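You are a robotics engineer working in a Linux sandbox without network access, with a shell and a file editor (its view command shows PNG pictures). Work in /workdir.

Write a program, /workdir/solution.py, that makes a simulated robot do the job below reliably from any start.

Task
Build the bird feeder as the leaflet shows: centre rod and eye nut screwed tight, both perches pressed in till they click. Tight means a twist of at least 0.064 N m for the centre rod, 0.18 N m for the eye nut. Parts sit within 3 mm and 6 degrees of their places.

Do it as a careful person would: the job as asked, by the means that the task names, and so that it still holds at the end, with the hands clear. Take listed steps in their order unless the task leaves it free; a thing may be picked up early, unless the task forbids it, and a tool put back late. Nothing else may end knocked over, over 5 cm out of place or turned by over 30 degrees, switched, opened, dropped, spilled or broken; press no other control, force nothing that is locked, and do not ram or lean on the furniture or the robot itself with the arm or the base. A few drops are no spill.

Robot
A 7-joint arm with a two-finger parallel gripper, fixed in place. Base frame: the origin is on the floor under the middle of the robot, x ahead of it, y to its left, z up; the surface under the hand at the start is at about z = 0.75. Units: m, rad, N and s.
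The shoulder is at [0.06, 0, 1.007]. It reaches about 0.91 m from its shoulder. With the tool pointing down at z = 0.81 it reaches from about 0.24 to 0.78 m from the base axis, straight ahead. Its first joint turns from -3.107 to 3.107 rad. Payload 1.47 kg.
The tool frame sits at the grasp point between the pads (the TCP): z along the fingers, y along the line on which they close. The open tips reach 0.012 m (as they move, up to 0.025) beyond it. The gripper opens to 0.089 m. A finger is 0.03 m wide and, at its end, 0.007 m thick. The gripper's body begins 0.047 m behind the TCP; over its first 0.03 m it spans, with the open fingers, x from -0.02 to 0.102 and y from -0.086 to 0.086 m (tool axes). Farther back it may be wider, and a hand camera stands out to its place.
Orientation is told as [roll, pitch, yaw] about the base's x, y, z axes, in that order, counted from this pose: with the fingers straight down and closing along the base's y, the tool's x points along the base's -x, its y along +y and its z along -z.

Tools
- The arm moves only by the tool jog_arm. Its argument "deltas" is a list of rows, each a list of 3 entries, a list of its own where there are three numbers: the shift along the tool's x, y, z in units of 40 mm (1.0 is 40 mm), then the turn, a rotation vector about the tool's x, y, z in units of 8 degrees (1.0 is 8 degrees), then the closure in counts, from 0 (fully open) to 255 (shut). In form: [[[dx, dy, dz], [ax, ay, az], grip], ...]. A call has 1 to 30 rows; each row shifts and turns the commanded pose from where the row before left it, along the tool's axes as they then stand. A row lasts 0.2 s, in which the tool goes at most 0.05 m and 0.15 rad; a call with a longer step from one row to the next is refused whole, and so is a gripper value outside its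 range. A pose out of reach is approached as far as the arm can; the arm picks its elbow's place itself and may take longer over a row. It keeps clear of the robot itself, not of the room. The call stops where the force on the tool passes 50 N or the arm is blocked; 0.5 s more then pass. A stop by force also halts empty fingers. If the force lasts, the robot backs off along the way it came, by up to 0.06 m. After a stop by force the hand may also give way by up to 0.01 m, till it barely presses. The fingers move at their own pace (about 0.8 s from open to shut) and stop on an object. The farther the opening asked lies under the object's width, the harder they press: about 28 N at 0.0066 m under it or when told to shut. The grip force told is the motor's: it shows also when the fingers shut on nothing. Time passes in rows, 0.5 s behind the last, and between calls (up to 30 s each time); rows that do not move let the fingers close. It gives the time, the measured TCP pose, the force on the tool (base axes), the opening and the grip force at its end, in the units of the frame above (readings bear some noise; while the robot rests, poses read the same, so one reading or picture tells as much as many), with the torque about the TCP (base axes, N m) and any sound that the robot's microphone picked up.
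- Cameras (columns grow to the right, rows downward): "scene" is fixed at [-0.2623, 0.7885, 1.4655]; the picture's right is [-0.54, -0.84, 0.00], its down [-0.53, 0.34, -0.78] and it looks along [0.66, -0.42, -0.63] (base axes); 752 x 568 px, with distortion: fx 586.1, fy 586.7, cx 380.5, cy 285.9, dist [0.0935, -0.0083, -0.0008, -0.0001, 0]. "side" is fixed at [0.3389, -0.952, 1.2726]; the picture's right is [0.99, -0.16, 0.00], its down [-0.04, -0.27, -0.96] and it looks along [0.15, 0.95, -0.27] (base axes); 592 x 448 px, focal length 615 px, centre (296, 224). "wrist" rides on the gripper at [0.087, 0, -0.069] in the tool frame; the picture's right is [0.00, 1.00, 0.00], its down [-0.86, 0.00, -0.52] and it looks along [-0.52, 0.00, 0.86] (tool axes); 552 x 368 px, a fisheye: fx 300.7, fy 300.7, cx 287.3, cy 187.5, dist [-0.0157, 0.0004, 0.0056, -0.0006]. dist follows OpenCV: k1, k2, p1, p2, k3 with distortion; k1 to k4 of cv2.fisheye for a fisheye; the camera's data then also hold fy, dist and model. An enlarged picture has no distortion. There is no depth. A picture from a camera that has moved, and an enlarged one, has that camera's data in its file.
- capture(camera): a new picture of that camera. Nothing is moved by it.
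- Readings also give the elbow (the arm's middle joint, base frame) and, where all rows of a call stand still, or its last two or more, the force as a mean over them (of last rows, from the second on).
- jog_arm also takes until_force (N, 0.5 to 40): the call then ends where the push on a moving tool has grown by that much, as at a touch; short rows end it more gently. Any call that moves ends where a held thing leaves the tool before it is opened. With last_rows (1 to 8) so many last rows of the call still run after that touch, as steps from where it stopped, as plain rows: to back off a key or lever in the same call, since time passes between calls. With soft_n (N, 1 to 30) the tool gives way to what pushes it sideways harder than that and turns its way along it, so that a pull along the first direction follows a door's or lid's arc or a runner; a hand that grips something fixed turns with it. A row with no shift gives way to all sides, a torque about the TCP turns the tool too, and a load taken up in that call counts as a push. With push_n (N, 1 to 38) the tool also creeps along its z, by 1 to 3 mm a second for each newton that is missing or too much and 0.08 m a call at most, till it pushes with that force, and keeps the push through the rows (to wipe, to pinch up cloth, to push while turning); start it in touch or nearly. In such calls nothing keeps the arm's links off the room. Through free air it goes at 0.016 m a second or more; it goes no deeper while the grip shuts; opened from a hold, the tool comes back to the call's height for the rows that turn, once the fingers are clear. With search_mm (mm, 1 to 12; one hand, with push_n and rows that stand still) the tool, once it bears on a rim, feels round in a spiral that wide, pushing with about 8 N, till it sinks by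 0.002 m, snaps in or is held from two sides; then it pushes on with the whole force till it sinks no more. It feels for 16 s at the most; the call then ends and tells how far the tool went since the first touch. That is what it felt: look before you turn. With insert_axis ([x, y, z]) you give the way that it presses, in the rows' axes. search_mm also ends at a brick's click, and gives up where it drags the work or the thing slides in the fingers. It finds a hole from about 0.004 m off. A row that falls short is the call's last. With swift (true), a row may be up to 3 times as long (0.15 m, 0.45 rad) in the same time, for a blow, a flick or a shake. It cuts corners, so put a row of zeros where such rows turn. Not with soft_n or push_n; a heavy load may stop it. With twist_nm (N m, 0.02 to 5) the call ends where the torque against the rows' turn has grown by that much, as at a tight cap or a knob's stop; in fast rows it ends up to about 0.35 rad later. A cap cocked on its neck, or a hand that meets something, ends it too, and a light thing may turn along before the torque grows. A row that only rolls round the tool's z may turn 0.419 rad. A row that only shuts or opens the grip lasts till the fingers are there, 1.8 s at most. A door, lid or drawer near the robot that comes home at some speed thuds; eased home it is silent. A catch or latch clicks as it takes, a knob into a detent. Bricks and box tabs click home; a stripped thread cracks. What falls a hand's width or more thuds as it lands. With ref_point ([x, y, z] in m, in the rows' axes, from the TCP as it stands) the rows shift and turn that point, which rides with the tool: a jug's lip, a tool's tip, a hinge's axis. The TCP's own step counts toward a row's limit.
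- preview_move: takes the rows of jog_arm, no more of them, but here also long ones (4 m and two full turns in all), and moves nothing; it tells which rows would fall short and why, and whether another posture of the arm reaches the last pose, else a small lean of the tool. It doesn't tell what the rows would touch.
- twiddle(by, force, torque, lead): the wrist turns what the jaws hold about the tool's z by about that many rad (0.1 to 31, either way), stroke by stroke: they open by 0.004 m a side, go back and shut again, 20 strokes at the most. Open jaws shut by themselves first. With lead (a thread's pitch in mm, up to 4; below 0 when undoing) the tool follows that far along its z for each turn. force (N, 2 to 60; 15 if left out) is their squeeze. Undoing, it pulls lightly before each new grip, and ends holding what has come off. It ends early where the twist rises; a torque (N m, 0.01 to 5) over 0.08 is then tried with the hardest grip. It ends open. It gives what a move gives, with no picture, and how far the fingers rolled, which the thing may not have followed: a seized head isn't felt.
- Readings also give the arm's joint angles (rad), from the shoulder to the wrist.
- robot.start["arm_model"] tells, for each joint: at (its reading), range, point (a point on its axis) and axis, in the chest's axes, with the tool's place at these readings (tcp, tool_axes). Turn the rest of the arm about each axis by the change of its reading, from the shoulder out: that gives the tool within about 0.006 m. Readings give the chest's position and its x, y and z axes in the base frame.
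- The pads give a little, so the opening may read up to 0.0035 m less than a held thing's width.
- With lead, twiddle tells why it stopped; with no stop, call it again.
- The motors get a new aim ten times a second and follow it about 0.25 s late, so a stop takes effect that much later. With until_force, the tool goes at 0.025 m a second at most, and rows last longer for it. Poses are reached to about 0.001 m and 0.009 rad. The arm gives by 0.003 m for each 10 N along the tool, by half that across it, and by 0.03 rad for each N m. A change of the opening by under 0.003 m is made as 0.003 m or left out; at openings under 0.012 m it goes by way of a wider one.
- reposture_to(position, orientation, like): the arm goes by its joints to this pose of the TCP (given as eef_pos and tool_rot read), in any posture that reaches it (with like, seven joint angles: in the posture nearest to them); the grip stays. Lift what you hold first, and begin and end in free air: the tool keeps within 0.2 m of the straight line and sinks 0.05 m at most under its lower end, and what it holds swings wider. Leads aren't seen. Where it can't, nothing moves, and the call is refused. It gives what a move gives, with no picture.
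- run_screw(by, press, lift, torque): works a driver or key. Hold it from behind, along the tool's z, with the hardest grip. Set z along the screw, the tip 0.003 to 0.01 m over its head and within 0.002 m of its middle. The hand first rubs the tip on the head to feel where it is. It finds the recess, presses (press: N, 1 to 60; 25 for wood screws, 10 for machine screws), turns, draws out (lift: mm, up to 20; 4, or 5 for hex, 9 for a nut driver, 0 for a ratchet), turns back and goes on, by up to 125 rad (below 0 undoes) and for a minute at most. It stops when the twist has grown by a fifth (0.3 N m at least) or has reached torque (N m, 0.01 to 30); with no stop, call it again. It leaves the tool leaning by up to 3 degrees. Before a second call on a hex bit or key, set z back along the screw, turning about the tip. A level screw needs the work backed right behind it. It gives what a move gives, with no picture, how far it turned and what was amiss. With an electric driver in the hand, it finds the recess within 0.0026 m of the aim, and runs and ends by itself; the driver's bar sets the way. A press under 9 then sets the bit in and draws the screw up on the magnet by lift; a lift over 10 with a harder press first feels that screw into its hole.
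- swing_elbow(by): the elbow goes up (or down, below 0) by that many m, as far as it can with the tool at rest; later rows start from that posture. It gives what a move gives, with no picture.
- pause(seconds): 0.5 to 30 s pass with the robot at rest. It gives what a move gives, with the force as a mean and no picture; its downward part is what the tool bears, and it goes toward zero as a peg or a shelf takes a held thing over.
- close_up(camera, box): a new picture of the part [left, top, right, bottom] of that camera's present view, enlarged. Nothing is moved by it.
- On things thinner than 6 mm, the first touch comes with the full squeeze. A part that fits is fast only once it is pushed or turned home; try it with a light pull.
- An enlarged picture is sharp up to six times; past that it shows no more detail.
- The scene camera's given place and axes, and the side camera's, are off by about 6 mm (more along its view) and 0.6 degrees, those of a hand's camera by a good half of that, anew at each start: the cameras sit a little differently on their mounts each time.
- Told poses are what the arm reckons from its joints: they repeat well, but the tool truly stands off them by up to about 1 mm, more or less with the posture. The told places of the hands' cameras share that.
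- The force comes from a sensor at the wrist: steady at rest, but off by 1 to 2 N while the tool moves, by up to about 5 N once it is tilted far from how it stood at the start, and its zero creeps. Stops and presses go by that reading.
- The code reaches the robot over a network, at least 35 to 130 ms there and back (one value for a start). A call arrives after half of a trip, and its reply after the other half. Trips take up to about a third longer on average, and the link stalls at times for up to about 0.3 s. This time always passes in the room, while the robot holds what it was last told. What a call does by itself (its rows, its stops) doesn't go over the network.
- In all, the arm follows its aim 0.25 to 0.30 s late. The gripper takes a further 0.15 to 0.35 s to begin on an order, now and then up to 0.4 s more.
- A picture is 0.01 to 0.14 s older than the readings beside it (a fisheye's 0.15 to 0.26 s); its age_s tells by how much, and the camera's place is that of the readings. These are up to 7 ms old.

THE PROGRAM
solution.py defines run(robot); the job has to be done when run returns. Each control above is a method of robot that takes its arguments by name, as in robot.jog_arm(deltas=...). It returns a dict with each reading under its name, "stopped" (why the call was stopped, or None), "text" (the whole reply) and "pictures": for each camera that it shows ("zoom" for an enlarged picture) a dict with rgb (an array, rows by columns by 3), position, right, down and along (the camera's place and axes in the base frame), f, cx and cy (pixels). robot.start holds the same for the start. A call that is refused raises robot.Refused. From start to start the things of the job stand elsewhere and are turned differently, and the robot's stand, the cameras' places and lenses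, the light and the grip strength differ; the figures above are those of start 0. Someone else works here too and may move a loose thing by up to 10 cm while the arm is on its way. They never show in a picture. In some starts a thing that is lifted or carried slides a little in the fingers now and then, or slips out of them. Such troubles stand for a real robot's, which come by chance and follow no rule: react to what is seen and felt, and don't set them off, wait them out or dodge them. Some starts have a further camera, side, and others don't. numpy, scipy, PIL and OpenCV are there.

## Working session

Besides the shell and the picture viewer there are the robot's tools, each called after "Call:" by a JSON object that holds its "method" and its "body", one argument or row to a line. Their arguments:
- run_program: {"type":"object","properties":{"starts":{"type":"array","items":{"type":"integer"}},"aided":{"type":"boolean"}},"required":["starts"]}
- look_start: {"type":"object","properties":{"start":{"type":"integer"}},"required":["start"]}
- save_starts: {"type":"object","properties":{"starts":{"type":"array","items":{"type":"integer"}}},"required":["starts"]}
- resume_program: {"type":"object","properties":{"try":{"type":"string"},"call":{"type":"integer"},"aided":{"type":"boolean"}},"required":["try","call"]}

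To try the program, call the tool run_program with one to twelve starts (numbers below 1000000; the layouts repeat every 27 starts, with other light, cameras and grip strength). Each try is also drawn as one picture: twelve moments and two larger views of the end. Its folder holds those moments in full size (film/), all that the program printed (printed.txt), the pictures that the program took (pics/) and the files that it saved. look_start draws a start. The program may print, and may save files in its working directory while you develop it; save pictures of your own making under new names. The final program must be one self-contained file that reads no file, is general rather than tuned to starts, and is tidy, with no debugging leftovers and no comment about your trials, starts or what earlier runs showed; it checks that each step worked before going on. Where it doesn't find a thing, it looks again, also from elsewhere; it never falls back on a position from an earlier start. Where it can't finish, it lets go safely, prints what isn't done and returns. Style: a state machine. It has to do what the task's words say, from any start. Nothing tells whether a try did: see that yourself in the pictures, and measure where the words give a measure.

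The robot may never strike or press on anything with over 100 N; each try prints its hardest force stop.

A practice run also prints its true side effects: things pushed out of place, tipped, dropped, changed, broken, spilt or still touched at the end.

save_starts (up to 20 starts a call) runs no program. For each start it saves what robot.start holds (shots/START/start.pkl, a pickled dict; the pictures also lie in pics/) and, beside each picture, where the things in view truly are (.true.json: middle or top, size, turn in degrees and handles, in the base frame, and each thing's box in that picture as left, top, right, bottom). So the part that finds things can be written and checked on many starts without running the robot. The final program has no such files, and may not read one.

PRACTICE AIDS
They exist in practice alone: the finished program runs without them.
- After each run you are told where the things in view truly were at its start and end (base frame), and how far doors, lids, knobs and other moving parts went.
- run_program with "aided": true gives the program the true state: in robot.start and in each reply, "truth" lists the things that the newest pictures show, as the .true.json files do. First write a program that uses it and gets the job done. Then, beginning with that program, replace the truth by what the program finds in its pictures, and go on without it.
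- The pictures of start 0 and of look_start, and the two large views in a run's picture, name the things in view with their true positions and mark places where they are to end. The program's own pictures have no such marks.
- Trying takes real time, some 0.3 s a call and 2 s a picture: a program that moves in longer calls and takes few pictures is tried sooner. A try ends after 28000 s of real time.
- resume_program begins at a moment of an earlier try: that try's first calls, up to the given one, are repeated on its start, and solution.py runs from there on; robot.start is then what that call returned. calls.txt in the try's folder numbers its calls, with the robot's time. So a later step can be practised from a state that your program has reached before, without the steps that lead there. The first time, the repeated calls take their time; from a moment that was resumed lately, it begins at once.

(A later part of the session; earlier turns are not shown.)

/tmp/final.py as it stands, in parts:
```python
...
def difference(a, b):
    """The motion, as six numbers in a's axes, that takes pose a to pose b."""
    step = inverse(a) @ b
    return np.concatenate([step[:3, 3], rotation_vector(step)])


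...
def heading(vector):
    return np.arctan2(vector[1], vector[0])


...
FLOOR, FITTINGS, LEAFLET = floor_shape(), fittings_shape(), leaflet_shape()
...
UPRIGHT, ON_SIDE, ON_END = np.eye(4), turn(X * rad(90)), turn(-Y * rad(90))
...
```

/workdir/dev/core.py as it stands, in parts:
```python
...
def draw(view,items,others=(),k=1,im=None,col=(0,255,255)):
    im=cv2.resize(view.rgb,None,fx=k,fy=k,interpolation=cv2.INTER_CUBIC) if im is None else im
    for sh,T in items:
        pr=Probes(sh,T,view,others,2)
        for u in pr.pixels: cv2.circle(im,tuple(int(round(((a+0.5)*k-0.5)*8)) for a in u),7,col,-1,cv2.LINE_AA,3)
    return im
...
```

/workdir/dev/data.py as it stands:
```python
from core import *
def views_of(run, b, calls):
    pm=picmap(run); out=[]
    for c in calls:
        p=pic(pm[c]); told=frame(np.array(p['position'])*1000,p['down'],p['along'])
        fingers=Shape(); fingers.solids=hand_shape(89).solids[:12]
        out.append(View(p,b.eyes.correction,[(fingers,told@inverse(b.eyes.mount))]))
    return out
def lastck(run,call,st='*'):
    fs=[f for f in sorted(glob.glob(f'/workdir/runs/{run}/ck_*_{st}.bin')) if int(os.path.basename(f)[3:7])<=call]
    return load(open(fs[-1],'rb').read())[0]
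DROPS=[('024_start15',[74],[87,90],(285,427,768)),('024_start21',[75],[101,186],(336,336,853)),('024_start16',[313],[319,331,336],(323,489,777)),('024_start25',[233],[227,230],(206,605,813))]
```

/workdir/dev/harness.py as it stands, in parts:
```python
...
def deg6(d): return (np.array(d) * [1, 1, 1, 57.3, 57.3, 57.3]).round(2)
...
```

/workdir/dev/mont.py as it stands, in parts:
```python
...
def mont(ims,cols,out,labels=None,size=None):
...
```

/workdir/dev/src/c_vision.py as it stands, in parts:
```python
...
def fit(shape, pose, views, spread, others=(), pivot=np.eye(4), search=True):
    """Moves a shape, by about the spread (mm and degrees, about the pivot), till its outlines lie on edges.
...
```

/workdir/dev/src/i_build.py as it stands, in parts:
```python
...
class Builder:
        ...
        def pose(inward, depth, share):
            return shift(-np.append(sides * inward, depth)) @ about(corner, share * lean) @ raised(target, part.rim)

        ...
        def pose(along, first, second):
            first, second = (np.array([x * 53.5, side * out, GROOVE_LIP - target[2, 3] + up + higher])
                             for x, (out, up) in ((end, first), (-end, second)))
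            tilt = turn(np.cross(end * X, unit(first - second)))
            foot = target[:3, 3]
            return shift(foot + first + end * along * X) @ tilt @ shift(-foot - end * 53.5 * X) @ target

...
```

Call:
{"method": "run_program", "body": {
  "starts": [2709,2715,2702,2722,2723,2725,2704,2706]
}}

```text
start 2709: the program ran to its end; ended at 1720 s after 1078 calls; force stops 0; side effects: none; picture: runs/032_start2709/film.png
truly, at the start (base frame, m): seed wedge middle [0.182, 0.395, 0.78], turned -60.0 degrees; gable wall middle [0.088, 0.689, 0.82], turned -45.0 degrees; clear pane middle [0.182, 0.727, 0.796], turned -45.0 degrees; trough board middle [0.449, 0.152, 0.78], turned -45.0 degrees; seed cup middle [0.221, 0.283, 0.766], turned -40.0 degrees; gable wall middle [0.145, 0.633, 0.82], turned 135.0 degrees; clear pane middle [0.211, 0.755, 0.796], turned -45.0 degrees; trough board middle [0.477, 0.18, 0.78], turned -45.0 degrees; seed cup middle [0.513, 0.403, 0.778], turned 56.0 degrees; feeder roof middle [0.672, 0.344, 0.784], turned -55.0 degrees; centre rod middle [0.134, 0.509, 0.835], turned -45.0 degrees; perch middle [0.52, 0.209, 0.775], turned -45.0 degrees; perch middle [0.545, 0.234, 0.775], turned -45.0 degrees; eye nut middle [0.081, 0.503, 0.769], turned -62.0 degrees; feeder floor middle [0.332, 0.46, 0.778], turned -45.0 degrees; feeder project board middle [0.329, 0.456, 0.764], turned -45.0 degrees
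truly, at the end (base frame, m): seed wedge middle [0.331, 0.459, 0.786], turned -45.0 degrees; gable wall middle [0.291, 0.498, 0.822], turned -45.0 degrees; clear pane middle [0.356, 0.482, 0.824], turned -45.0 degrees; trough board middle [0.29, 0.417, 0.782], turned 135.0 degrees; seed cup middle [0.265, 0.525, 0.784], turned -16.0 degrees; gable wall middle [0.371, 0.419, 0.822], turned 135.0 degrees; clear pane middle [0.306, 0.435, 0.824], turned 135.0 degrees; trough board middle [0.373, 0.5, 0.782], turned -45.0 degrees; seed cup middle [0.399, 0.392, 0.784], turned 7.0 degrees; feeder roof middle [0.33, 0.459, 0.872], turned 135.0 degrees; centre rod middle [0.331, 0.459, 0.842], turned -45.0 degrees; perch middle [0.272, 0.399, 0.793], turned -45.0 degrees; perch middle [0.391, 0.518, 0.793], turned -45.0 degrees; eye nut middle [0.331, 0.459, 0.925], turned -103.0 degrees; feeder floor middle [0.331, 0.459, 0.778], turned -45.0 degrees; feeder project board middle [0.329, 0.456, 0.764], turned -45.0 degrees
Centre rod: tight at 0.10 N m.
First pane: it does not sit in its place.
Second trough board: it does not go in.
First perch: it has clicked.
Second perch: it has clicked.
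Eye nut: tight at 0.26 N m.
The bird feeder is built.

start 2715: the program ran to its end; ended at 1577 s after 1034 calls; force stops 0; side effects: none; picture: runs/032_start2715/film.png
truly, at the start (base frame, m): seed wedge middle [0.081, 0.585, 0.779], turned 131.0 degrees; gable wall middle [0.159, 0.548, 0.82], turned -45.0 degrees; clear pane middle [0.253, 0.585, 0.796], turned -45.0 degrees; trough board middle [0.52, 0.011, 0.78], turned -45.0 degrees; seed cup middle [0.605, 0.303, 0.778], turned 124.0 degrees; gable wall middle [0.216, 0.491, 0.82], turned 135.0 degrees; clear pane middle [0.281, 0.614, 0.796], turned -45.0 degrees; trough board middle [0.548, 0.039, 0.78], turned -45.0 degrees; seed cup middle [0.437, 0.13, 0.778], turned -42.0 degrees; feeder roof middle [0.689, 0.213, 0.784], turned 138.0 degrees; centre rod middle [0.205, 0.368, 0.835], turned -45.0 degrees; perch middle [0.59, 0.067, 0.775], turned -45.0 degrees; perch middle [0.616, 0.093, 0.775], turned -45.0 degrees; eye nut middle [0.436, 0.525, 0.76], turned -127.0 degrees; feeder floor middle [0.403, 0.318, 0.778], turned -45.0 degrees; feeder project board middle [0.4, 0.315, 0.764], turned -45.0 degrees
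truly, at the end (base frame, m): seed wedge middle [0.403, 0.318, 0.786], turned -46.0 degrees; gable wall middle [0.363, 0.358, 0.822], turned -45.0 degrees; clear pane middle [0.427, 0.342, 0.824], turned -46.0 degrees; trough board middle [0.361, 0.277, 0.782], turned -45.0 degrees; seed cup middle [0.468, 0.251, 0.784], turned 147.0 degrees; gable wall middle [0.442, 0.278, 0.822], turned 135.0 degrees; clear pane middle [0.379, 0.294, 0.824], turned 134.0 degrees; trough board middle [0.445, 0.36, 0.782], turned -45.0 degrees; seed cup middle [0.337, 0.385, 0.784], turned -154.0 degrees; feeder roof middle [0.403, 0.318, 0.872], turned 134.0 degrees; centre rod middle [0.403, 0.318, 0.842], turned -46.0 degrees; perch middle [0.343, 0.259, 0.793], turned -45.0 degrees; perch middle [0.463, 0.377, 0.793], turned -45.0 degrees; eye nut middle [0.403, 0.318, 0.925], turned 60.0 degrees; feeder floor middle [0.403, 0.318, 0.778], turned -45.0 degrees; feeder project board middle [0.4, 0.315, 0.764], turned -45.0 degrees
Centre rod: tight at 0.15 N m.
Second pane: it does not sit in its place.
Second pane: it does not sit in its place.
First perch: it has clicked.
Second perch: it has clicked.
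Roof: it slipped out of the fingers.
Eye nut: it slipped out of the fingers.
Eye nut: tight at 0.29 N m.
The bird feeder is built.

start 2702: the program ran to its end; ended at 1464 s after 967 calls; force stops 0; side effects: none; picture: runs/032_start2702/film.png
truly, at the start (base frame, m): seed wedge middle [0.057, 0.665, 0.78], turned -140.0 degrees; gable wall middle [0.088, 0.619, 0.82], turned -45.0 degrees; clear pane middle [0.182, 0.656, 0.796], turned -45.0 degrees; trough board middle [0.449, 0.081, 0.78], turned -45.0 degrees; seed cup middle [0.322, 0.195, 0.778], turned -165.0 degrees; gable wall middle [0.145, 0.562, 0.82], turned 135.0 degrees; clear pane middle [0.211, 0.684, 0.796], turned -45.0 degrees; trough board middle [0.477, 0.11, 0.78], turned -45.0 degrees; seed cup middle [0.502, 0.506, 0.766], turned 139.0 degrees; feeder roof middle [0.649, 0.266, 0.79], turned 51.0 degrees; centre rod middle [0.134, 0.438, 0.835], turned -45.0 degrees; perch middle [0.52, 0.138, 0.775], turned -45.0 degrees; perch middle [0.545, 0.163, 0.775], turned -45.0 degrees; eye nut middle [0.525, 0.441, 0.758], turned 55.0 degrees; feeder floor middle [0.332, 0.389, 0.778], turned -45.0 degrees; feeder project board middle [0.329, 0.385, 0.764], turned -45.0 degrees
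truly, at the end (base frame, m): seed wedge middle [0.333, 0.389, 0.786], turned 135.0 degrees; gable wall middle [0.293, 0.429, 0.822], turned -45.0 degrees; clear pane middle [0.357, 0.413, 0.824], turned 135.0 degrees; trough board middle [0.291, 0.348, 0.782], turned -45.0 degrees; seed cup middle [0.267, 0.456, 0.784], turned 57.0 degrees; gable wall middle [0.372, 0.349, 0.822], turned 135.0 degrees; clear pane middle [0.309, 0.366, 0.824], turned 135.0 degrees; trough board middle [0.374, 0.431, 0.782], turned -45.0 degrees; seed cup middle [0.4, 0.322, 0.784], turned -91.0 degrees; feeder roof middle [0.332, 0.39, 0.872], turned 135.0 degrees; centre rod middle [0.333, 0.389, 0.842], turned 120.0 degrees; perch middle [0.273, 0.33, 0.793], turned 135.0 degrees; perch middle [0.392, 0.448, 0.793], turned 135.0 degrees; eye nut middle [0.333, 0.389, 0.925], turned -13.0 degrees; feeder floor middle [0.333, 0.389, 0.778], turned -45.0 degrees; feeder project board middle [0.329, 0.385, 0.764], turned -45.0 degrees
Centre rod: tight at 0.14 N m.
First perch: it has clicked.
Second perch: it has clicked.
Eye nut: it has moved.
Eye nut: tight at 0.38 N m.
The bird feeder is built.

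start 2722: the program ran to its end; ended at 2112 s after 1151 calls; force stops 0; side effects: none; picture: runs/032_start2722/film.png
truly, at the start (base frame, m): seed wedge middle [0.032, 0.452, 0.78], turned 132.0 degrees; gable wall middle [0.159, 0.548, 0.82], turned -45.0 degrees; clear pane middle [0.253, 0.585, 0.796], turned -45.0 degrees; trough board middle [0.52, 0.011, 0.78], turned -45.0 degrees; seed cup middle [0.576, 0.366, 0.778], turned -121.0 degrees; gable wall middle [0.216, 0.491, 0.82], turned 135.0 degrees; clear pane middle [0.281, 0.614, 0.796], turned -45.0 degrees; trough board middle [0.548, 0.039, 0.78], turned -45.0 degrees; seed cup middle [0.503, -0.07, 0.766], turned -44.0 degrees; feeder roof middle [0.721, 0.214, 0.79], turned 43.0 degrees; centre rod middle [0.205, 0.368, 0.835], turned -45.0 degrees; perch middle [0.59, 0.067, 0.775], turned -45.0 degrees; perch middle [0.616, 0.093, 0.775], turned -45.0 degrees; eye nut middle [0.126, 0.335, 0.761], turned -169.0 degrees; feeder floor middle [0.403, 0.318, 0.778], turned -45.0 degrees; feeder project board middle [0.4, 0.315, 0.764], turned -45.0 degrees
truly, at the end (base frame, m): seed wedge middle [0.032, 0.452, 0.78], turned 132.0 degrees; gable wall middle [0.159, 0.548, 0.82], turned -45.0 degrees; clear pane middle [0.253, 0.586, 0.796], turned -45.0 degrees; trough board middle [0.52, 0.011, 0.78], turned -45.0 degrees; seed cup middle [0.576, 0.366, 0.778], turned -121.0 degrees; gable wall middle [0.216, 0.491, 0.82], turned 135.0 degrees; clear pane middle [0.282, 0.614, 0.796], turned -45.0 degrees; trough board middle [0.548, 0.039, 0.78], turned -45.0 degrees; seed cup middle [0.503, -0.07, 0.766], turned -44.0 degrees; feeder roof middle [0.721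, 0.214, 0.79], turned 43.0 degrees; centre rod middle [0.439, 0.102, 0.835], turned -91.0 degrees; perch middle [0.591, 0.067, 0.775], turned -45.0 degrees; perch middle [0.616, 0.093, 0.775], turned -45.0 degrees; eye nut middle [0.124, 0.335, 0.76], turned -168.0 degrees
Centre rod: it is not where it was.
Centre rod: the fingers did not get it.
Centre rod: it is not where it was.
Centre rod: it does not come tight.
Centre rod: the fingers did not get it.
Centre rod: it is not where it was.
Centre rod: it is not where it was.
Centre rod: the fingers did not get it.
Centre rod: it is not where it was.
Centre rod: it is not where it was.
Centre rod: the fingers met something.
Centre rod: it is not where it was.
Centre rod: it is not where it was.
Centre rod: it is not where it was.
Centre rod: it is not where it was.
Centre rod: it is not where it was.
Centre rod: it is not to be seen.
Centre rod: given up.
Not done: centre rod, seed wedge, first gable wall, second gable wall, first pane, second pane, first trough board, second trough board, first seed cup, second seed cup, first perch, second perch, roof, eye nut.

start 2723: the program ran to its end; ended at 1322 s after 811 calls; force stops 0; side effects: none; picture: runs/032_start2723/film.png
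truly, at the start (base frame, m): seed wedge middle [0.221, 0.303, 0.78], turned -59.0 degrees; gable wall middle [0.124, 0.583, 0.82], turned -45.0 degrees; clear pane middle [0.218, 0.621, 0.796], turned -45.0 degrees; trough board middle [0.484, 0.046, 0.78], turned -45.0 degrees; seed cup middle [0.267, 0.192, 0.771], turned 69.0 degrees; gable wall middle [0.18, 0.527, 0.82], turned 135.0 degrees; clear pane middle [0.246, 0.649, 0.796], turned -45.0 degrees; trough board middle [0.513, 0.074, 0.78], turned -45.0 degrees; seed cup middle [0.578, -0.005, 0.778], turned -95.0 degrees; feeder roof middle [0.668, 0.213, 0.79], turned 36.0 degrees; centre rod middle [0.17, 0.403, 0.835], turned -45.0 degrees; perch middle [0.555, 0.103, 0.775], turned -45.0 degrees; perch middle [0.581, 0.128, 0.775], turned -45.0 degrees; eye nut middle [0.431, 0.482, 0.769], turned 150.0 degrees; feeder floor middle [0.368, 0.354, 0.778], turned -45.0 degrees; feeder project board middle [0.364, 0.35, 0.764], turned -45.0 degrees
truly, at the end (base frame, m): seed wedge middle [0.368, 0.352, 0.786], turned 135.0 degrees; gable wall middle [0.328, 0.392, 0.822], turned -45.0 degrees; clear pane middle [0.392, 0.376, 0.824], turned 135.0 degrees; trough board middle [0.326, 0.31, 0.782], turned 135.0 degrees; seed cup middle [0.433, 0.286, 0.784], turned -29.0 degrees; gable wall middle [0.408, 0.313, 0.822], turned 135.0 degrees; clear pane middle [0.343, 0.328, 0.824], turned 135.0 degrees; trough board middle [0.41, 0.394, 0.782], turned 135.0 degrees; seed cup middle [0.302, 0.419, 0.784], turned 75.0 degrees; feeder roof middle [0.368, 0.352, 0.872], turned 135.0 degrees; centre rod middle [0.368, 0.352, 0.842], turned -45.0 degrees; perch middle [0.308, 0.293, 0.793], turned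 -45.0 degrees; perch middle [0.427, 0.412, 0.793], turned -45.0 degrees; eye nut middle [0.368, 0.352, 0.925], turned -111.0 degrees; feeder floor middle [0.368, 0.352, 0.778], turned -45.0 degrees; feeder project board middle [0.364, 0.35, 0.764], turned -45.0 degrees
Centre rod: tight at 0.13 N m.
First perch: it has clicked.
Second perch: it has clicked.
Eye nut: tight at 0.28 N m.
The bird feeder is built.

start 2725: the program ran to its end; ended at 1362 s after 848 calls; force stops 1, the hardest at 50 N; side effects: none; picture: runs/032_start2725/film.png
truly, at the start (base frame, m): seed wedge middle [0.03, 0.536, 0.78], turned 159.0 degrees; gable wall middle [0.159, 0.619, 0.82], turned -45.0 degrees; clear pane middle [0.253, 0.656, 0.796], turned -45.0 degrees; trough board middle [0.52, 0.081, 0.78], turned -45.0 degrees; seed cup middle [0.416, 0.171, 0.778], turned 13.0 degrees; gable wall middle [0.216, 0.562, 0.82], turned 135.0 degrees; clear pane middle [0.281, 0.684, 0.796], turned -45.0 degrees; trough board middle [0.548, 0.11, 0.78], turned -45.0 degrees; seed cup middle [0.589, 0.428, 0.778], turned 48.0 degrees; feeder roof middle [0.64, 0.296, 0.79], turned -30.0 degrees; centre rod middle [0.205, 0.438, 0.835], turned -45.0 degrees; perch middle [0.59, 0.138, 0.775], turned -45.0 degrees; perch middle [0.616, 0.163, 0.775], turned -45.0 degrees; eye nut middle [0.061, 0.608, 0.769], turned -116.0 degrees; feeder floor middle [0.403, 0.389, 0.778], turned -45.0 degrees; feeder project board middle [0.4, 0.385, 0.764], turned -45.0 degrees
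truly, at the end (base frame, m): seed wedge middle [0.402, 0.388, 0.786], turned 135.0 degrees; gable wall middle [0.363, 0.428, 0.822], turned -45.0 degrees; clear pane middle [0.427, 0.412, 0.824], turned -45.0 degrees; trough board middle [0.361, 0.346, 0.782], turned 135.0 degrees; seed cup middle [0.337, 0.454, 0.784], turned 3.0 degrees; gable wall middle [0.443, 0.348, 0.822], turned 135.0 degrees; clear pane middle [0.379, 0.363, 0.824], turned -45.0 degrees; trough board middle [0.445, 0.429, 0.782], turned 135.0 degrees; seed cup middle [0.469, 0.321, 0.784], turned -174.0 degrees; feeder roof middle [0.403, 0.388, 0.872], turned -45.0 degrees; centre rod middle [0.403, 0.388, 0.842], turned -45.0 degrees; perch middle [0.343, 0.329, 0.793], turned 135.0 degrees; perch middle [0.462, 0.447, 0.793], turned 135.0 degrees; eye nut middle [0.403, 0.388, 0.925], turned -175.0 degrees; feeder floor middle [0.403, 0.388, 0.778], turned -45.0 degrees; feeder project board middle [0.4, 0.385, 0.764], turned -45.0 degrees
Centre rod: tight at 0.15 N m.
First perch: it has clicked.
Second perch: it has clicked.
Eye nut: tight at 0.29 N m.
The bird feeder is built.

start 2704: the program ran to its end; ended at 1494 s after 973 calls; force stops 0; side effects: none; picture: runs/032_start2704/film.png
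truly, at the start (base frame, m): seed wedge middle [0.175, 0.488, 0.78], turned -67.0 degrees; gable wall middle [0.23, 0.619, 0.82], turned -45.0 degrees; clear pane middle [0.324, 0.656, 0.796], turned -45.0 degrees; trough board middle [0.59, 0.081, 0.78], turned -45.0 degrees; seed cup middle [0.405, 0.234, 0.778], turned -13.0 degrees; gable wall middle [0.286, 0.562, 0.82], turned 135.0 degrees; clear pane middle [0.352, 0.684, 0.796], turned -45.0 degrees; trough board middle [0.619, 0.11, 0.78], turned -45.0 degrees; seed cup middle [0.593, -0.012, 0.766], turned -43.0 degrees; feeder roof middle [0.805, 0.22, 0.79], turned -114.0 degrees; centre rod middle [0.276, 0.438, 0.835], turned -45.0 degrees; perch middle [0.661, 0.138, 0.775], turned -45.0 degrees; perch middle [0.687, 0.163, 0.775], turned -45.0 degrees; eye nut middle [0.416, 0.622, 0.769], turned -146.0 degrees
truly, at the end (base frame, m): seed wedge middle [0.473, 0.389, 0.786], turned -45.0 degrees; gable wall middle [0.434, 0.43, 0.822], turned -45.0 degrees; clear pane middle [0.497, 0.414, 0.824], turned 134.0 degrees; trough board middle [0.431, 0.348, 0.782], turned 135.0 degrees; seed cup middle [0.539, 0.322, 0.784], turned 37.0 degrees; gable wall middle [0.512, 0.349, 0.822], turned 134.0 degrees; clear pane middle [0.45, 0.365, 0.824], turned 134.0 degrees; trough board middle [0.515, 0.431, 0.782], turned -45.0 degrees; seed cup middle [0.407, 0.456, 0.784], turned 89.0 degrees; feeder roof middle [0.474, 0.389, 0.872], turned 134.0 degrees; centre rod middle [0.473, 0.389, 0.842], turned -45.0 degrees; perch middle [0.413, 0.33, 0.793], turned -45.0 degrees; perch middle [0.533, 0.448, 0.793], turned -45.0 degrees; eye nut middle [0.473, 0.389, 0.925], turned 77.0 degrees; feeder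 floor middle [0.473, 0.389, 0.778], turned -45.0 degrees; feeder project board middle [0.47, 0.386, 0.764], turned -45.0 degrees
Centre rod: tight at 0.15 N m.
First perch: it has clicked.
Second perch: it has clicked.
Eye nut: tight at 0.27 N m.
The bird feeder is built.

start 2706: the program ran to its end; ended at 1506 s after 908 calls; force stops 0; side effects: none; picture: runs/032_start2706/film.png
truly, at the start (base frame, m): seed wedge middle [0.011, 0.601, 0.78], turned -2.0 degrees; gable wall middle [0.124, 0.654, 0.82], turned -45.0 degrees; clear pane middle [0.218, 0.692, 0.796], turned -45.0 degrees; trough board middle [0.484, 0.117, 0.78], turned -45.0 degrees; seed cup middle [0.35, 0.251, 0.778], turned 132.0 degrees; gable wall middle [0.18, 0.597, 0.82], turned 135.0 degrees; clear pane middle [0.246, 0.72, 0.796], turned -45.0 degrees; trough board middle [0.513, 0.145, 0.78], turned -45.0 degrees; seed cup middle [0.553, 0.33, 0.778], turned 31.0 degrees; feeder roof middle [0.694, 0.287, 0.79], turned 65.0 degrees; centre rod middle [0.17, 0.474, 0.835], turned -45.0 degrees; perch middle [0.555, 0.173, 0.775], turned -45.0 degrees; perch middle [0.581, 0.199, 0.775], turned -45.0 degrees; eye nut middle [0.285, 0.262, 0.764], turned 93.0 degrees
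truly, at the end (base frame, m): seed wedge middle [0.368, 0.424, 0.786], turned 135.0 degrees; gable wall middle [0.328, 0.464, 0.822], turned -45.0 degrees; clear pane middle [0.392, 0.449, 0.824], turned -45.0 degrees; trough board middle [0.326, 0.382, 0.782], turned 135.0 degrees; seed cup middle [0.302, 0.49, 0.784], turned -150.0 degrees; gable wall middle [0.408, 0.384, 0.822], turned 135.0 degrees; clear pane middle [0.344, 0.401, 0.824], turned -45.0 degrees; trough board middle [0.41, 0.466, 0.782], turned 135.0 degrees; seed cup middle [0.435, 0.357, 0.784], turned 80.0 degrees; feeder roof middle [0.369, 0.423, 0.872], turned 135.0 degrees; centre rod middle [0.368, 0.424, 0.842], turned -145.0 degrees; perch middle [0.308, 0.365, 0.793], turned -45.0 degrees; perch middle [0.428, 0.483, 0.793], turned -45.0 degrees; eye nut middle [0.368, 0.424, 0.925], turned -102.0 degrees; feeder floor middle [0.368, 0.424, 0.778], turned -45.0 degrees; feeder project board middle [0.364, 0.421, 0.764], turned -45.0 degrees
Centre rod: it slipped out of the fingers.
Centre rod: tight at 0.16 N m.
First perch: it has clicked.
Second perch: it has clicked.
Eye nut: tight at 0.28 N m.
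The bird feeder is built.
```

```bash
cd /workdir/dev; head -75 ../runs/032_start2722/trace.txt | cut -c1-170; grep -n "50 N\|force on the tool" ../runs/032_start2725/replies.txt | grep -v "until_force\|twist_nm" | cut -c1-300 | head; grep -n "stopped" ../runs/032_start2725/replies.txt | grep -o "^[0-9]*:.\{0,60\}\|stopped[^|]*" | paste - - | grep -v "has grown\|grown by\|touch" | cut -c1-260 | head
```

```text
    [0] t=0 find_board 
    [0] t=0 calibrate 
    [15] t=21 touch_floor 
    calibrated 0.39 [411.22 310.56 762.07] [ 1.82  2.4   7.04  0.02 -0.17  2.14]
    [22] t=36 survey 
    racks [0.42, 0.41]
    room scene 0.97 501.09 [ 8.63 -7.8   2.16 -0.57 -0.66  2.  ]
    room side 0.96 346.60 [-18.66   0.55  -3.8    0.15  -0.2    2.23]
    leaflet [ -4.4  207.51 -11.09]
    find roof [719.73 207.15 791.28] 1961.04 1.10 0.78
    find seed wedge [ 27.18 458.67 781.23] 369.21 1.08 0.78
    find first seed cup [576.13 358.63 778.06] 366.34 1.10 0.70
    find second seed cup [498.53 -65.34 767.07] 272.16 0.67 0.87
    find eye nut [122.11 341.2  761.27] 124.86 0.47 0.66
    [46] t=63 choose 
    [46] t=63 locate centre rod
    seen at 0.25 0.33 [-0.55  4.49  0.49  0.19 -1.32  0.  ]
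    SETBACK it is not where it was
    [54] t=104 recover centre rod
    [56] t=107 search centre rod
    find centre rod [204.09 369.8  834.98] 166.18 0.24 0.75
    close [(137, 0.22, 0.75), (144, 0.25, 0.62), (132, 0.23, 0.63)]
    [77] t=144 locate centre rod
    seen at 0.74 0.86 [ 1.71 -1.88 -0.61 -1.13 -1.04 -0.  ]
    moved [-0.44  0.13 -0.28  0.   -0.01 -0.  ] 
    [83] t=156 take centre rod
    plan 0.00 True False 12 [ 0  0 80] [ 0.  0. -1.] 0.00 [-0.03  0.01  1.  ] [-0. -0.  1.]
    hover 0.81 [-0.48 -0.03 -0.1  -0.29  0.22 -1.07]
    gap 11.60 [-0.02  0.42 -0.19] [-0.51 -0.31  0.3   0.22  0.37  0.06] None
    [90] t=169 lift centre rod
    in hand 0.58 0.58 189.37 [-0.   -0.07 -0.08] [ 0.01 -0.   -1.28 -0.   -0.26 -0.  ] 
    [95] t=171 carry centre rod
    [98] t=176 line_up centre rod
    floor 0.67 457.00 [ 1.51 -2.32  0.52 -0.04 -0.    0.31]
    floor 0.73 458.00 [ 1.55 -1.98  0.81 -0.89  0.04  0.35]
    in hand 0.46 0.63 217.42 [0.15 0.12 0.13] [ 9.93 -0.   -0.57  0.   -0.87  0.  ] 
    [103] t=178 measure centre rod
    in hand 0.54 0.69 206.14 [ 0.1  -0.   -0.01] [-8.31 -0.   -0.84 -0.   -3.39 -0.  ] 
    NOTE mended True [-1.55  1.81 11.72]
    [108] t=183 carry centre rod
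    [112] t=195 line_up centre rod
    floor 0.59 380.44 [-1.79  2.   -0.08  0.02  0.    0.02]
    floor 0.65 381.61 [-1.93  2.1  -0.16  1.29  0.54 -0.03]
    in hand 0.68 0.71 181.12 [ 0.03 -0.02 -0.05] [ 1.55 -0.    1.51 -0.    1.68  0.  ] 
    [117] t=196 measure centre rod
    in hand 0.67 0.65 179.29 [ 0.01  0.   -0.07] [ 2.34 -0.    3.83 -0.   -0.51  0.  ] 
    NOTE mended True [-1.55  1.81 11.72]
    [123] t=207 carry centre rod
    [127] t=220 line_up centre rod
    floor 0.59 382.31 [-1.53  2.03 -0.03  0.02  0.01 -0.  ]
    floor 0.65 382.45 [-1.67  2.12 -0.3   1.3   0.54 -0.04]
    in hand 0.53 0.70 182.93 [0.14 0.17 0.09] [ 1.77 -0.    4.26 -0.    1.57  0.  ] 
    [132] t=221 lower centre rod
    down 7.76 [ 0.02  0.47  7.77  0.09 -0.14  0.08] [-0.2  0.   0.2] 11.60 stopped in row 7: th
    felt -6.52 [ 1.23 -0.17 -6.52 -0.89 -0.14  0.53] [-0.96 -1.12  3.63] 11.60 stopped in row 3: it
    down -1.62 [ 1.23 -0.24 -1.62 -0.89 -0.14  0.53] [ 0.   0.1 -1.1] 11.60 
    [136] t=228 centre_grip centre rod
    [139] t=232 screw centre rod
    stroke 1 -1.733 [-0.11, 0.06, 0.0] -0.97 [  1.87  -4.92  -0.98  -1.96  -0.5  -35.74] [-1.  -0.9  0. ] 11.60 stopped in row 4: th
    [140] t=233 tighten centre rod
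    NOTE not tight yet 0.00 [(1, 1), (5, 3), (4, 3)]
    [146] t=239 screw centre rod
    stroke 2 1.489 [-0.16, 0.1, 0.0] -1.06 [  1.9   -5.38  -1.08  -1.61   0.49 138.69] [-0.6 -1.6  0.4] 12.10 
    SETBACK the fingers did not get it
    [150] t=249 recover centre rod
    [152] t=252 locate centre rod
    seen at 0.28 0.27 [ 2.87  0.37  1.25 -1.38 -0.66  0.  ]
    SETBACK it is not where it was
    [158] t=263 recover centre rod
    [160] t=266 search centre rod
    find centre rod [469.54 268.84 786.9 ] 316.59 0.49 0.71
    [172] t=285 locate centre rod
    close [(300, 0.46, 0.71), (300, 0.46, 0.71), (273, 0.46, 0.72)]
    moved [ 1.8   1.63 -0.48  0.15 -0.52 -0.  ] 
    [181] t=305 take centre rod
794:794 jog_arm {} 2 clock: 1290.9 | eef_pos: [0.4022, 0.3878, 0.944] | tool_rot: [-0.002, -0.002, 1.71] | wrist_force: [-0.6, -0.2, -0.1] | moment: [-0.02, 0.21, -0.07] | finger_gap: 0.0059 | grip_force: 28.0 | joint angles: [0.998, 0.178, -0.162, 1.894, 0.033, 1.072, 2.253] | elbow: [0.1231, 0.082
795:795 jog_arm {} 1 clock: 1292.5 | eef_pos: [0.4022, 0.3879, 0.944] | tool_rot: [-0.002, -0.002, 1.712] | wrist_force: [-0.6, -1.5, 0.0] | mean force: [-0.62, -1.24, -0.05] | moment: [-0.01, 0.17, -0.04] | finger_gap: 0.0059 | grip_force: 27.7 | joint angles: [0.998, 0.178, -0.161, 1.894, 0.033, 1
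796:796 jog_arm {} 1 clock: 1295.3 | eef_pos: [0.403, 0.3885, 0.9443] | tool_rot: [-0.002, -0.002, 1.714] | wrist_force: [0.2, -0.8, -0.2] | mean force: [-0.22, -1.44, -0.72] | moment: [0.1, 0.06, 0.01] | finger_gap: 0.0439 | grip_force: 0.2 | joint angles: [0.998, 0.18, -0.161, 1.888, 0.033, 1.072,
797:797 jog_arm {} 8 clock: 1297.5 | eef_pos: [0.4026, 0.3881, 0.9444] | tool_rot: [-0.002, 0.005, -1.424] | wrist_force: [0.2, -1.0, -0.1] | moment: [0.11, 0.05, 0.0] | finger_gap: 0.0439 | grip_force: 0.1 | joint angles: [0.724, 0.178, 0.129, 1.89, -0.019, 1.073, -0.857] | elbow: [0.133, 0.073, 1.
798:798 jog_arm {} 1 clock: 1299.2 | eef_pos: [0.4025, 0.3882, 0.9444] | tool_rot: [-0.002, 0.005, -1.427] | wrist_force: [-0.1, -0.9, 0.0] | mean force: [0.03, -0.99, -0.03] | moment: [0.07, 0.03, -0.01] | finger_gap: 0.0059 | grip_force: 27.2 | joint angles: [0.724, 0.178, 0.129, 1.89, -0.019, 1.0
800:800 jog_arm {} 2 clock: 1301.3 | eef_pos: [0.4027, 0.3883, 0.9444] | tool_rot: [0.0, 0.006, -1.572] | wrist_force: [0.7, -0.7, 0.0] | moment: [0.06, 0.07, 0.11] | finger_gap: 0.0059 | grip_force: 27.4 | joint angles: [0.728, 0.178, 0.127, 1.892, -0.021, 1.07, -0.707] | elbow: [0.1328, 0.0741, 1.
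801:801 jog_arm {} 1 clock: 1302.1 | eef_pos: [0.4027, 0.3883, 0.9444] | tool_rot: [0.0, 0.006, -1.572] | wrist_force: [0.5, -0.6, 0.1] | mean force: [0.58, -0.68, -0.04] | moment: [0.04, 0.06, 0.06] | finger_gap: 0.0059 | grip_force: 27.1 | joint angles: [0.728, 0.178, 0.127, 1.892, -0.021, 1.07, -
802:802 jog_arm {} 2 clock: 1303.2 | eef_pos: [0.4027, 0.3883, 0.9444] | tool_rot: [0.0, 0.005, -1.67] | wrist_force: [0.4, -0.8, -0.1] | moment: [0.05, 0.04, 0.13] | finger_gap: 0.0059 | grip_force: 27.2 | joint angles: [0.733, 0.178, 0.12, 1.892, -0.021, 1.07, -0.607] | elbow: [0.132, 0.0739, 1.28
803:803 jog_arm {} 1 clock: 1304.0 | eef_pos: [0.4027, 0.3883, 0.9444] | tool_rot: [0.0, 0.005, -1.672] | wrist_force: [0.2, -0.9, -0.1] | mean force: [0.33, -0.9, -0.08] | moment: [0.07, 0.03, 0.07] | finger_gap: 0.0059 | grip_force: 27.8 | joint angles: [0.733, 0.178, 0.12, 1.892, -0.021, 1.07, -0
804:804 jog_arm {} 2 clock: 1305.0 | eef_pos: [0.4028, 0.3883, 0.9444] | tool_rot: [0.0, 0.005, -1.766] | wrist_force: [0.3, -0.8, -0.3] | moment: [0.08, 0.04, 0.19] | finger_gap: 0.0059 | grip_force: 27.7 | joint angles: [0.738, 0.176, 0.115, 1.892, -0.021, 1.07, -0.513] | elbow: [0.132, 0.0739, 1.
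23:23 jog_arm {'until_force': 2} 29 clock: 44.8 | eef_pos: [0.3	stopped in row 17: the force on the tool changed by as much as was asked; the commanded pose now lies on the row's line, as far along as the tool got
122:122 jog_arm {'twist_nm': 0.0624} 16 clock: 264.2 | eef_pos: 	stopped in row 16: the torque grew by the amount asked; the commanded pose is now the measured one
175:175 jog_arm {'until_force': 5} 10 clock: 340.5 | eef_pos: [0	stopped in row 10: the force on the tool changed by as much as was asked; the commanded pose now lies on the row's line, as far along as the tool got
177:177 jog_arm {'push_n': 10, 'search_mm': 3, 'insert_axis': [0	stopped in row 3: it sank and bears again, or is held from two sides; the commanded pose is now the measured one
354:354 jog_arm {'until_force': 5} 15 clock: 582.8 | eef_pos: [0	stopped in row 15: the force on the tool changed by as much as was asked; the commanded pose now lies on the row's line, as far along as the tool got
570:570 jog_arm {'until_force': 12} 20 clock: 907.7 | eef_pos: [	stopped in row 20: the force on the tool changed by as much as was asked; the commanded pose now lies on the row's line, as far along as the tool got
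571:571 jog_arm {'until_force': 20} 11 clock: 910.5 | eef_pos: [	stopped in row 11: the force on the tool changed by as much as was asked; the commanded pose now lies on the row's line, as far along as the tool got
617:617 jog_arm {'until_force': 12} 20 clock: 975.0 | eef_pos: [	stopped in row 19: the force on the tool changed by as much as was asked; the commanded pose now lies on the row's line, as far along as the tool got
694:694 jog_arm {'until_force': 2.5} 21 clock: 1102.1 | eef_pos:	stopped in row 18: the force on the tool changed by as much as was asked; the commanded pose now lies on the row's line, as far along as the tool got
773:773 jog_arm {'twist_nm': 0.10300000000000001} 16 clock: 1270	stopped in row 16: the torque grew by the amount asked; the commanded pose is now the measured one
```

View /workdir/runs/032_start2722/film.png

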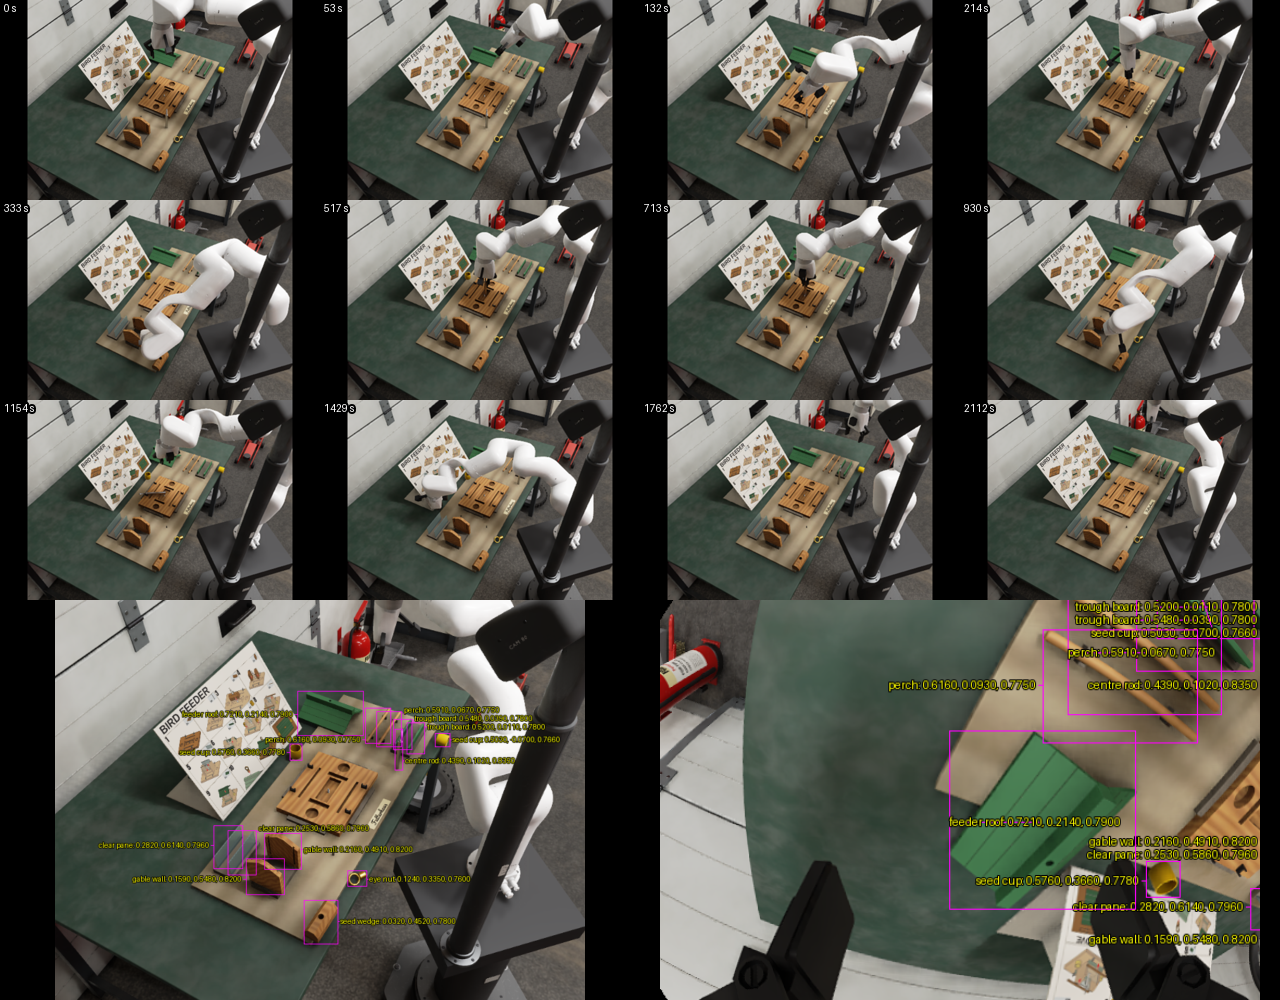

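```bash
cd /workdir/dev; grep -h "calibrated\|racks" ../runs/0{27,29,30,32}*/trace.txt | paste - - | cut -c1-150; cat > t38.py <<'EOF'
from data import *
run=sys.argv[1]
b=lastck(run,0,'calibrate'); print('initial',b.bench.board[:3,3],np.degrees(heading(b.bench.board[:3,0])))
B0=b.bench.board
b=lastck(run,20,'touch_floor'); print('first',b.bench.board[:3,3],np.degrees(heading(b.bench.board[:3,0])),deg6(difference(UPRIGHT,b.eyes.correction)))
ims=[]
for v in b.views:
    v.pose=v.told
    s=fit(FLOOR,B0,[v],(12,12,10,1,1,1.5)); print(s.share,s.length,s.pose[:3,3],deg6(difference(B0,s.pose))); ims.append(draw(v,[(FLOOR,s.pose)]))
from PIL import Image
mont([Image.fromarray(i) for i in ims],3,'/tmp/a.png',[str(k) for k in range(len(ims))],450)
EOF
python3 t38.py 032_start2722; cat src/c_vision.py | sed -n 95,224p
```

```text
    calibrated 0.15 [403.11 318.71 762.26] [-0.58 -4.68 -3.21  0.29 -0.27  0.03]	    racks [0.67, 0.49]
    calibrated 0.12 [333.06 388.29 762.23] [-1.18  1.76  8.26  0.22  0.2  -0.32]	    racks [0.65, 0.47]
    calibrated 0.08 [404.31 318.28 763.34] [ 1.17 -1.8   2.07 -0.13  0.17 -0.04]	    racks [0.67, 0.48]
    calibrated 0.07 [403.32 317.84 762.17] [-0.05  2.18  3.11  0.18 -0.07 -0.  ]	    racks [0.66, 0.48]
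    calibrated 0.09 [367.61 354.01 762.1 ] [ 0.96  1.4   6.29 -0.22  0.12 -0.04]	    racks [0.65, 0.44]
    calibrated 0.10 [403.27 388.68 762.11] [ 1.69  0.26  2.96 -0.13 -0.11  0.25]	    racks [0.62, 0.46]
    calibrated 0.08 [331.93 389.22 762.26] [ 2.12  1.43  1.47 -0.33  0.17  0.16]	    racks [0.61, 0.45]
    calibrated 0.08 [332.26 459.8  762.04] [-0.25 -1.75 -6.06  0.24  0.13  0.16]	    racks [0.63, 0.45]
    calibrated 0.06 [473.88 389.8  762.26] [-3.89 -3.6  -2.77  0.02 -0.02 -0.02]	    racks [0.68, 0.49]
    calibrated 0.14 [367.33 425.71 762.12] [-0.84 -1.1   3.77  0.17 -0.12  0.39]	    racks [0.67, 0.49]
    calibrated 0.10 [437.34 282.77 762.15] [ 2.88 -2.62 -2.43 -0.24 -0.03 -0.27]	    racks [0.69, 0.5]
    calibrated 0.06 [473.73 318.22 762.19] [ 1.06 -3.04 -4.23  0.26  0.   -0.05]	    racks [0.69, 0.49]
    calibrated 0.07 [402.68 317.72 761.29] [-2.    0.4   2.49 -0.05  0.29 -0.37]	    racks [0.67, 0.48]
    calibrated 0.09 [402.74 317.91 761.91] [-2.81 -3.28 -0.81  0.04 -0.04 -0.27]	    racks [0.63, 0.44]
    calibrated 0.11 [460.22 -59.47 762.21] [ 0.5  -1.78 -1.7   0.2   0.05  0.3 ]	    racks [0.66, 0.49]
    calibrated 0.09 [331.62 388.56 761.95] [-3.53 -1.51  1.37 -0.28 -0.02 -0.36]	    racks [0.65, 0.48]
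    calibrated 0.08 [473.7  388.28 761.95] [ 1.25  1.54  1.82 -0.07 -0.38 -0.6 ]	    racks [0.65, 0.46]
    calibrated 0.11 [403.52 318.73 762.7 ] [-1.22  2.83  1.32 -0.12 -0.17  0.13]	    racks [0.66, 0.46]
    calibrated 0.08 [367.75 424.12 762.03] [-3.83  3.59 -0.62  0.32  0.22  0.27]	    racks [0.62, 0.45]
    calibrated 0.08 [460.15  -9.93 762.15] [ 1.09  3.53 -0.4   0.1   0.17  0.07]	    racks [0.6, 0.46]
    calibrated 0.08 [367.37 355.   761.95] [ 2.19 -0.66  0.42 -0.22 -0.21 -0.03]	    racks [0.57, 0.44]
    calibrated 0.06 [403.07 318.09 762.32] [ 4.91 -2.24 -3.97  0.16  0.   -0.02]	    racks [0.66, 0.46]
    calibrated 0.08 [510.04  39.76 762.18] [ 4.99  3.16  0.27 -0.18  0.03  0.16]	    racks [0.64, 0.46]
    calibrated 0.08 [438.54 354.08 762.33] [-2.03  0.11  4.48  0.18 -0.38  0.05]	    racks [0.63, 0.49]
    calibrated 0.08 [333.03 388.5  761.87] [-2.94 -1.48  1.61  0.18  0.44  0.09]	    racks [0.67, 0.49]
    calibrated 0.15 [473.78 389.49 761.69] [-2.35  1.25  2.66 -0.12  0.19  0.25]	    racks [0.6, 0.46]
    calibrated 0.07 [367.87 424.11 762.46] [-3.44  1.05  3.17  0.02  0.1  -0.1 ]	    racks [0.66, 0.48]
    calibrated 0.11 [331.39 459.65 762.36] [ 1.11  3.87  2.56  0.21 -0.22  0.12]	    racks [0.66, 0.45]
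    calibrated 0.13 [402.18 318.47 761.08] [ 1.78  2.91  5.16  0.01 -0.03  0.14]	    racks [0.61, 0.45]
    calibrated 0.39 [411.22 310.56 762.07] [ 1.82  2.4   7.04  0.02 -0.17  2.14]	    racks [0.42, 0.41]
    calibrated 0.07 [367.29 353.03 761.67] [-1.49  2.68  2.46  0.27 -0.44  0.01]	    racks [0.66, 0.49]
    calibrated 0.07 [402.22 388.58 762.21] [-0.71 -4.33 -5.64 -0.12 -0.13  0.01]	    racks [0.63, 0.46]
initial [411.68 299.81 764.58] -44.86293946195878
first [411.21 310.13 761.36] -44.99981633818608 [0.09 2.72 7.81 0.1  0.11 0.27]
0.6422935635286969 415.24082228751047 [405.05 309.01 767.61] [-11.16   1.84   3.09  -0.08   0.24  -0.02]
0.6318916430176561 454.0090620724596 [409.62 313.17 769.04] [-10.86   8.     4.53  -0.1    0.42   0.1 ]
0.6575723392514203 514.3019093190914 [413.8  315.48 767.44] [-9.53 12.59  2.93  0.15  0.46  0.05]
0.9594932312245807 467.7199120554914 [409.28 315.25 766.  ] [-12.58   9.25   1.5    0.33   0.25  -0.02]
0.6570045982409606 432.6176774674574 [410.86 306.08 768.07] [-4.98  3.86  3.52  0.52  0.19  0.08]
    return (sighting.share - 0.35) * sighting.length


def nudged(pose, six, pivot):
    """A pose after a small motion that is told in the axes of a pivot, which rides with it."""
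    return pose @ pivot @ motion(six) @ inverse(pivot)


class Probes:
    """Short scans across the visible outlines of a shape, and the edges that they meet."""

    SPACING = 7.0
    FAINT = 0.018

    def __init__(self, shape, pose, view, others, span, pivot=np.eye(4)):
        self.span = span
        eye = apply(inverse(pose), view.eye)
        lines = shape.outline(eye)
        ends = view.project(apply(pose, lines))
        index, share = along_lines(np.linalg.norm(ends[:, 1] - ends[:, 0], axis=1) / self.SPACING)
        points = lines[index, 0] * (1 - share) + lines[index, 1] * share
        pixels = view.project(apply(pose, points))
        keep = view.shows(pixels, 3)
        if keep.any():
            keep[keep] = (shape.entry(eye, points[keep], -0.25) == 1) & view.sees(apply(pose, points[keep]), others)
        self.points, self.pixels, index = points[keep], pixels[keep], index[keep]
        along = ends[index, 1] - ends[index, 0]
        length = np.linalg.norm(along, axis=1, keepdims=True) + 1e-9
        self.worth = np.minimum(length[:, 0] / self.SPACING, 1.0)
        along /= length
        self.across = along[:, ::-1] * (1, -1)
        self.slopes = np.zeros((len(index), 6))
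        for k, step in enumerate(np.diag([0.01] * 3 + [1e-4] * 3)):
            moved = view.project(apply(nudged(pose, step, pivot), self.points))
            self.slopes[:, k] = ((moved - self.pixels) * self.across).sum(1) / step[k]
        self.strength = self.scan(view, along) if len(index) else np.zeros((0, 2 * span + 1))

    def scan(self, view, along):
        steps = np.arange(-self.span - 1, self.span + 2)[None, :, None]
        profile = 0
        for side in (-2.5, 0, 2.5):
            where = ((self.pixels + side * along)[:, None] + steps * self.across[:, None]).astype(np.float32)
            profile += cv2.remap(view.tones, where, None, cv2.INTER_LINEAR, borderMode=cv2.BORDER_REPLICATE) / 3
        change = (profile[:, 2:] - profile[:, :-2]) / 2
        grey = change.mean(2, keepdims=True)
        return np.sqrt(grey[..., 0] ** 2 + 4 * ((change - grey) ** 2).mean(2))

    def peaks(self):
        """For each scan, how much of an edge each pixel is, from 0 to 1."""
        strength = np.pad(self.strength, ((0, 0), (1, 1)), mode="edge")
        top = (self.strength > strength[:, :-2]) & (self.strength >= strength[:, 2:])
        return top * self.strength ** 2 / (self.strength ** 2 + self.FAINT ** 2) * self.worth[:, None]

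    def nearest(self, width):
        """The offset of the edge that each scan meets near its middle, and its weight."""
        peaks = self.peaks()
        steps = np.arange(-self.span, self.span + 1)
        best = np.clip((peaks * self.strength ** 0.5 * np.exp(-0.5 * (steps / width) ** 2)).argmax(1),
                       1, 2 * self.span - 1)
        rows = np.arange(len(best))
        low, mid, high = (self.strength[rows, best + k] for k in (-1, 0, 1))
        fine = np.clip(0.5 * (low - high) / np.minimum(low - 2 * mid + high, -1e-9), -0.5, 0.5)
        return steps[best] + fine, peaks[rows, best]


def search_edges(probes, spread, tries=2500):
    """The motion within the spread that puts the most scans on an edge."""
    span = probes[0].span
    peaks = np.concatenate([probe.peaks() for probe in probes])
    slopes = np.concatenate([probe.slopes for probe in probes])
    thin = len(peaks) // 500 + 1
    peaks, slopes = np.pad(peaks[::thin], ((0, 0), (1, 1))), slopes[::thin]
    rows = np.arange(len(peaks))
    chance = np.random.default_rng(0)
    moves, scale, blur = np.zeros((1, 6)), 0.5, max(span / 9, 1.2)
    while True:
        blurred = gaussian_filter1d(peaks, blur, axis=1, mode="constant") * blur * 2.5
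        blurred = np.tanh(1.3 * blurred)
        blurred[:, [0, -1]] = 0
        fresh = moves[chance.integers(len(moves), size=tries)] + chance.normal(size=(tries, 6)) * spread * scale
        moves = np.concatenate([moves, np.clip(fresh, -1.3 * spread, 1.3 * spread)])
        columns = np.clip(np.rint(moves @ slopes.T).astype(int) + span + 1, 0, 2 * span + 2)
        score = blurred[rows, columns].mean(1) - 0.008 * ((moves / (spread + 1e-9)) ** 2).sum(1)
        moves = moves[np.argsort(-score)[:20]]
        scale, blur, tries = scale * 0.4, max(blur * 0.6, 1.2), 800
        if scale < 0.02:
            return moves[0]


def fit(shape, pose, views, spread, others=(), pivot=np.eye(4), search=True):
    """Moves a shape, by about the spread (mm and degrees, about the pivot), till its outlines lie on edges.

    Returns the pose, the share of the visible outline that found an edge, and the length of that outline.
    """
    spread = np.concatenate([spread[:3], rad(spread[3:])])
    start = pose
    if not views:
        return Sighting(pose, 0.0, 0.0)
    if search:
        probes = [Probes(shape, pose, view, others, 2, pivot) for view in views]
        sway = np.concatenate([np.linalg.norm(probe.slopes * spread, axis=1) for probe in probes])
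        if len(sway) < 10:
            return Sighting(pose, 0.0, 0.0)
        span = int(np.clip(np.percentile(sway, 90) * 1.1, 5, 110))
        probes = [Probes(shape, pose, view, others, span, pivot) for view in views]
        pose = nudged(pose, search_edges(probes, spread), pivot)
    stiffness = 1 / (spread + 1e-6) ** 2
    for width in (3.0, 2.0, 1.5, 1.2, 1.2):
        probes = [Probes(shape, pose, view, others, 6, pivot) for view in views]
        if sum(len(probe.points) for probe in probes) < 10:
            return Sighting(pose, 0.0, 0.0)
        offsets, weights = np.concatenate([probe.nearest(width) for probe in probes], axis=1)
        slopes = np.concatenate([probe.slopes for probe in probes])
        step = settle(slopes, offsets, weights, 0.6 * width, stiffness, difference(start @ pivot, pose @ pivot))
        pose = nudged(pose, step, pivot)
    found = weights * np.exp(-0.5 * ((offsets - slopes @ step) / 1.5) ** 2)
    length = sum(probe.worth.sum() for probe in probes)
    return Sighting(pose, found.sum() / length, length)


def settle(slopes, offsets, weights, width, stiffness, strayed):
    """The step that best explains the offsets, heedless of outliers and drawn back to where it began."""
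    step = np.zeros(len(stiffness))
    for _ in range(4):
        trust = weights / (1 + ((offsets - slopes @ step) / width) ** 2) ** 2
        step = np.linalg.solve(slopes.T * trust @ slopes + np.diag(stiffness),
                               slopes.T * trust @ offsets - stiffness * strayed)
    return step
```

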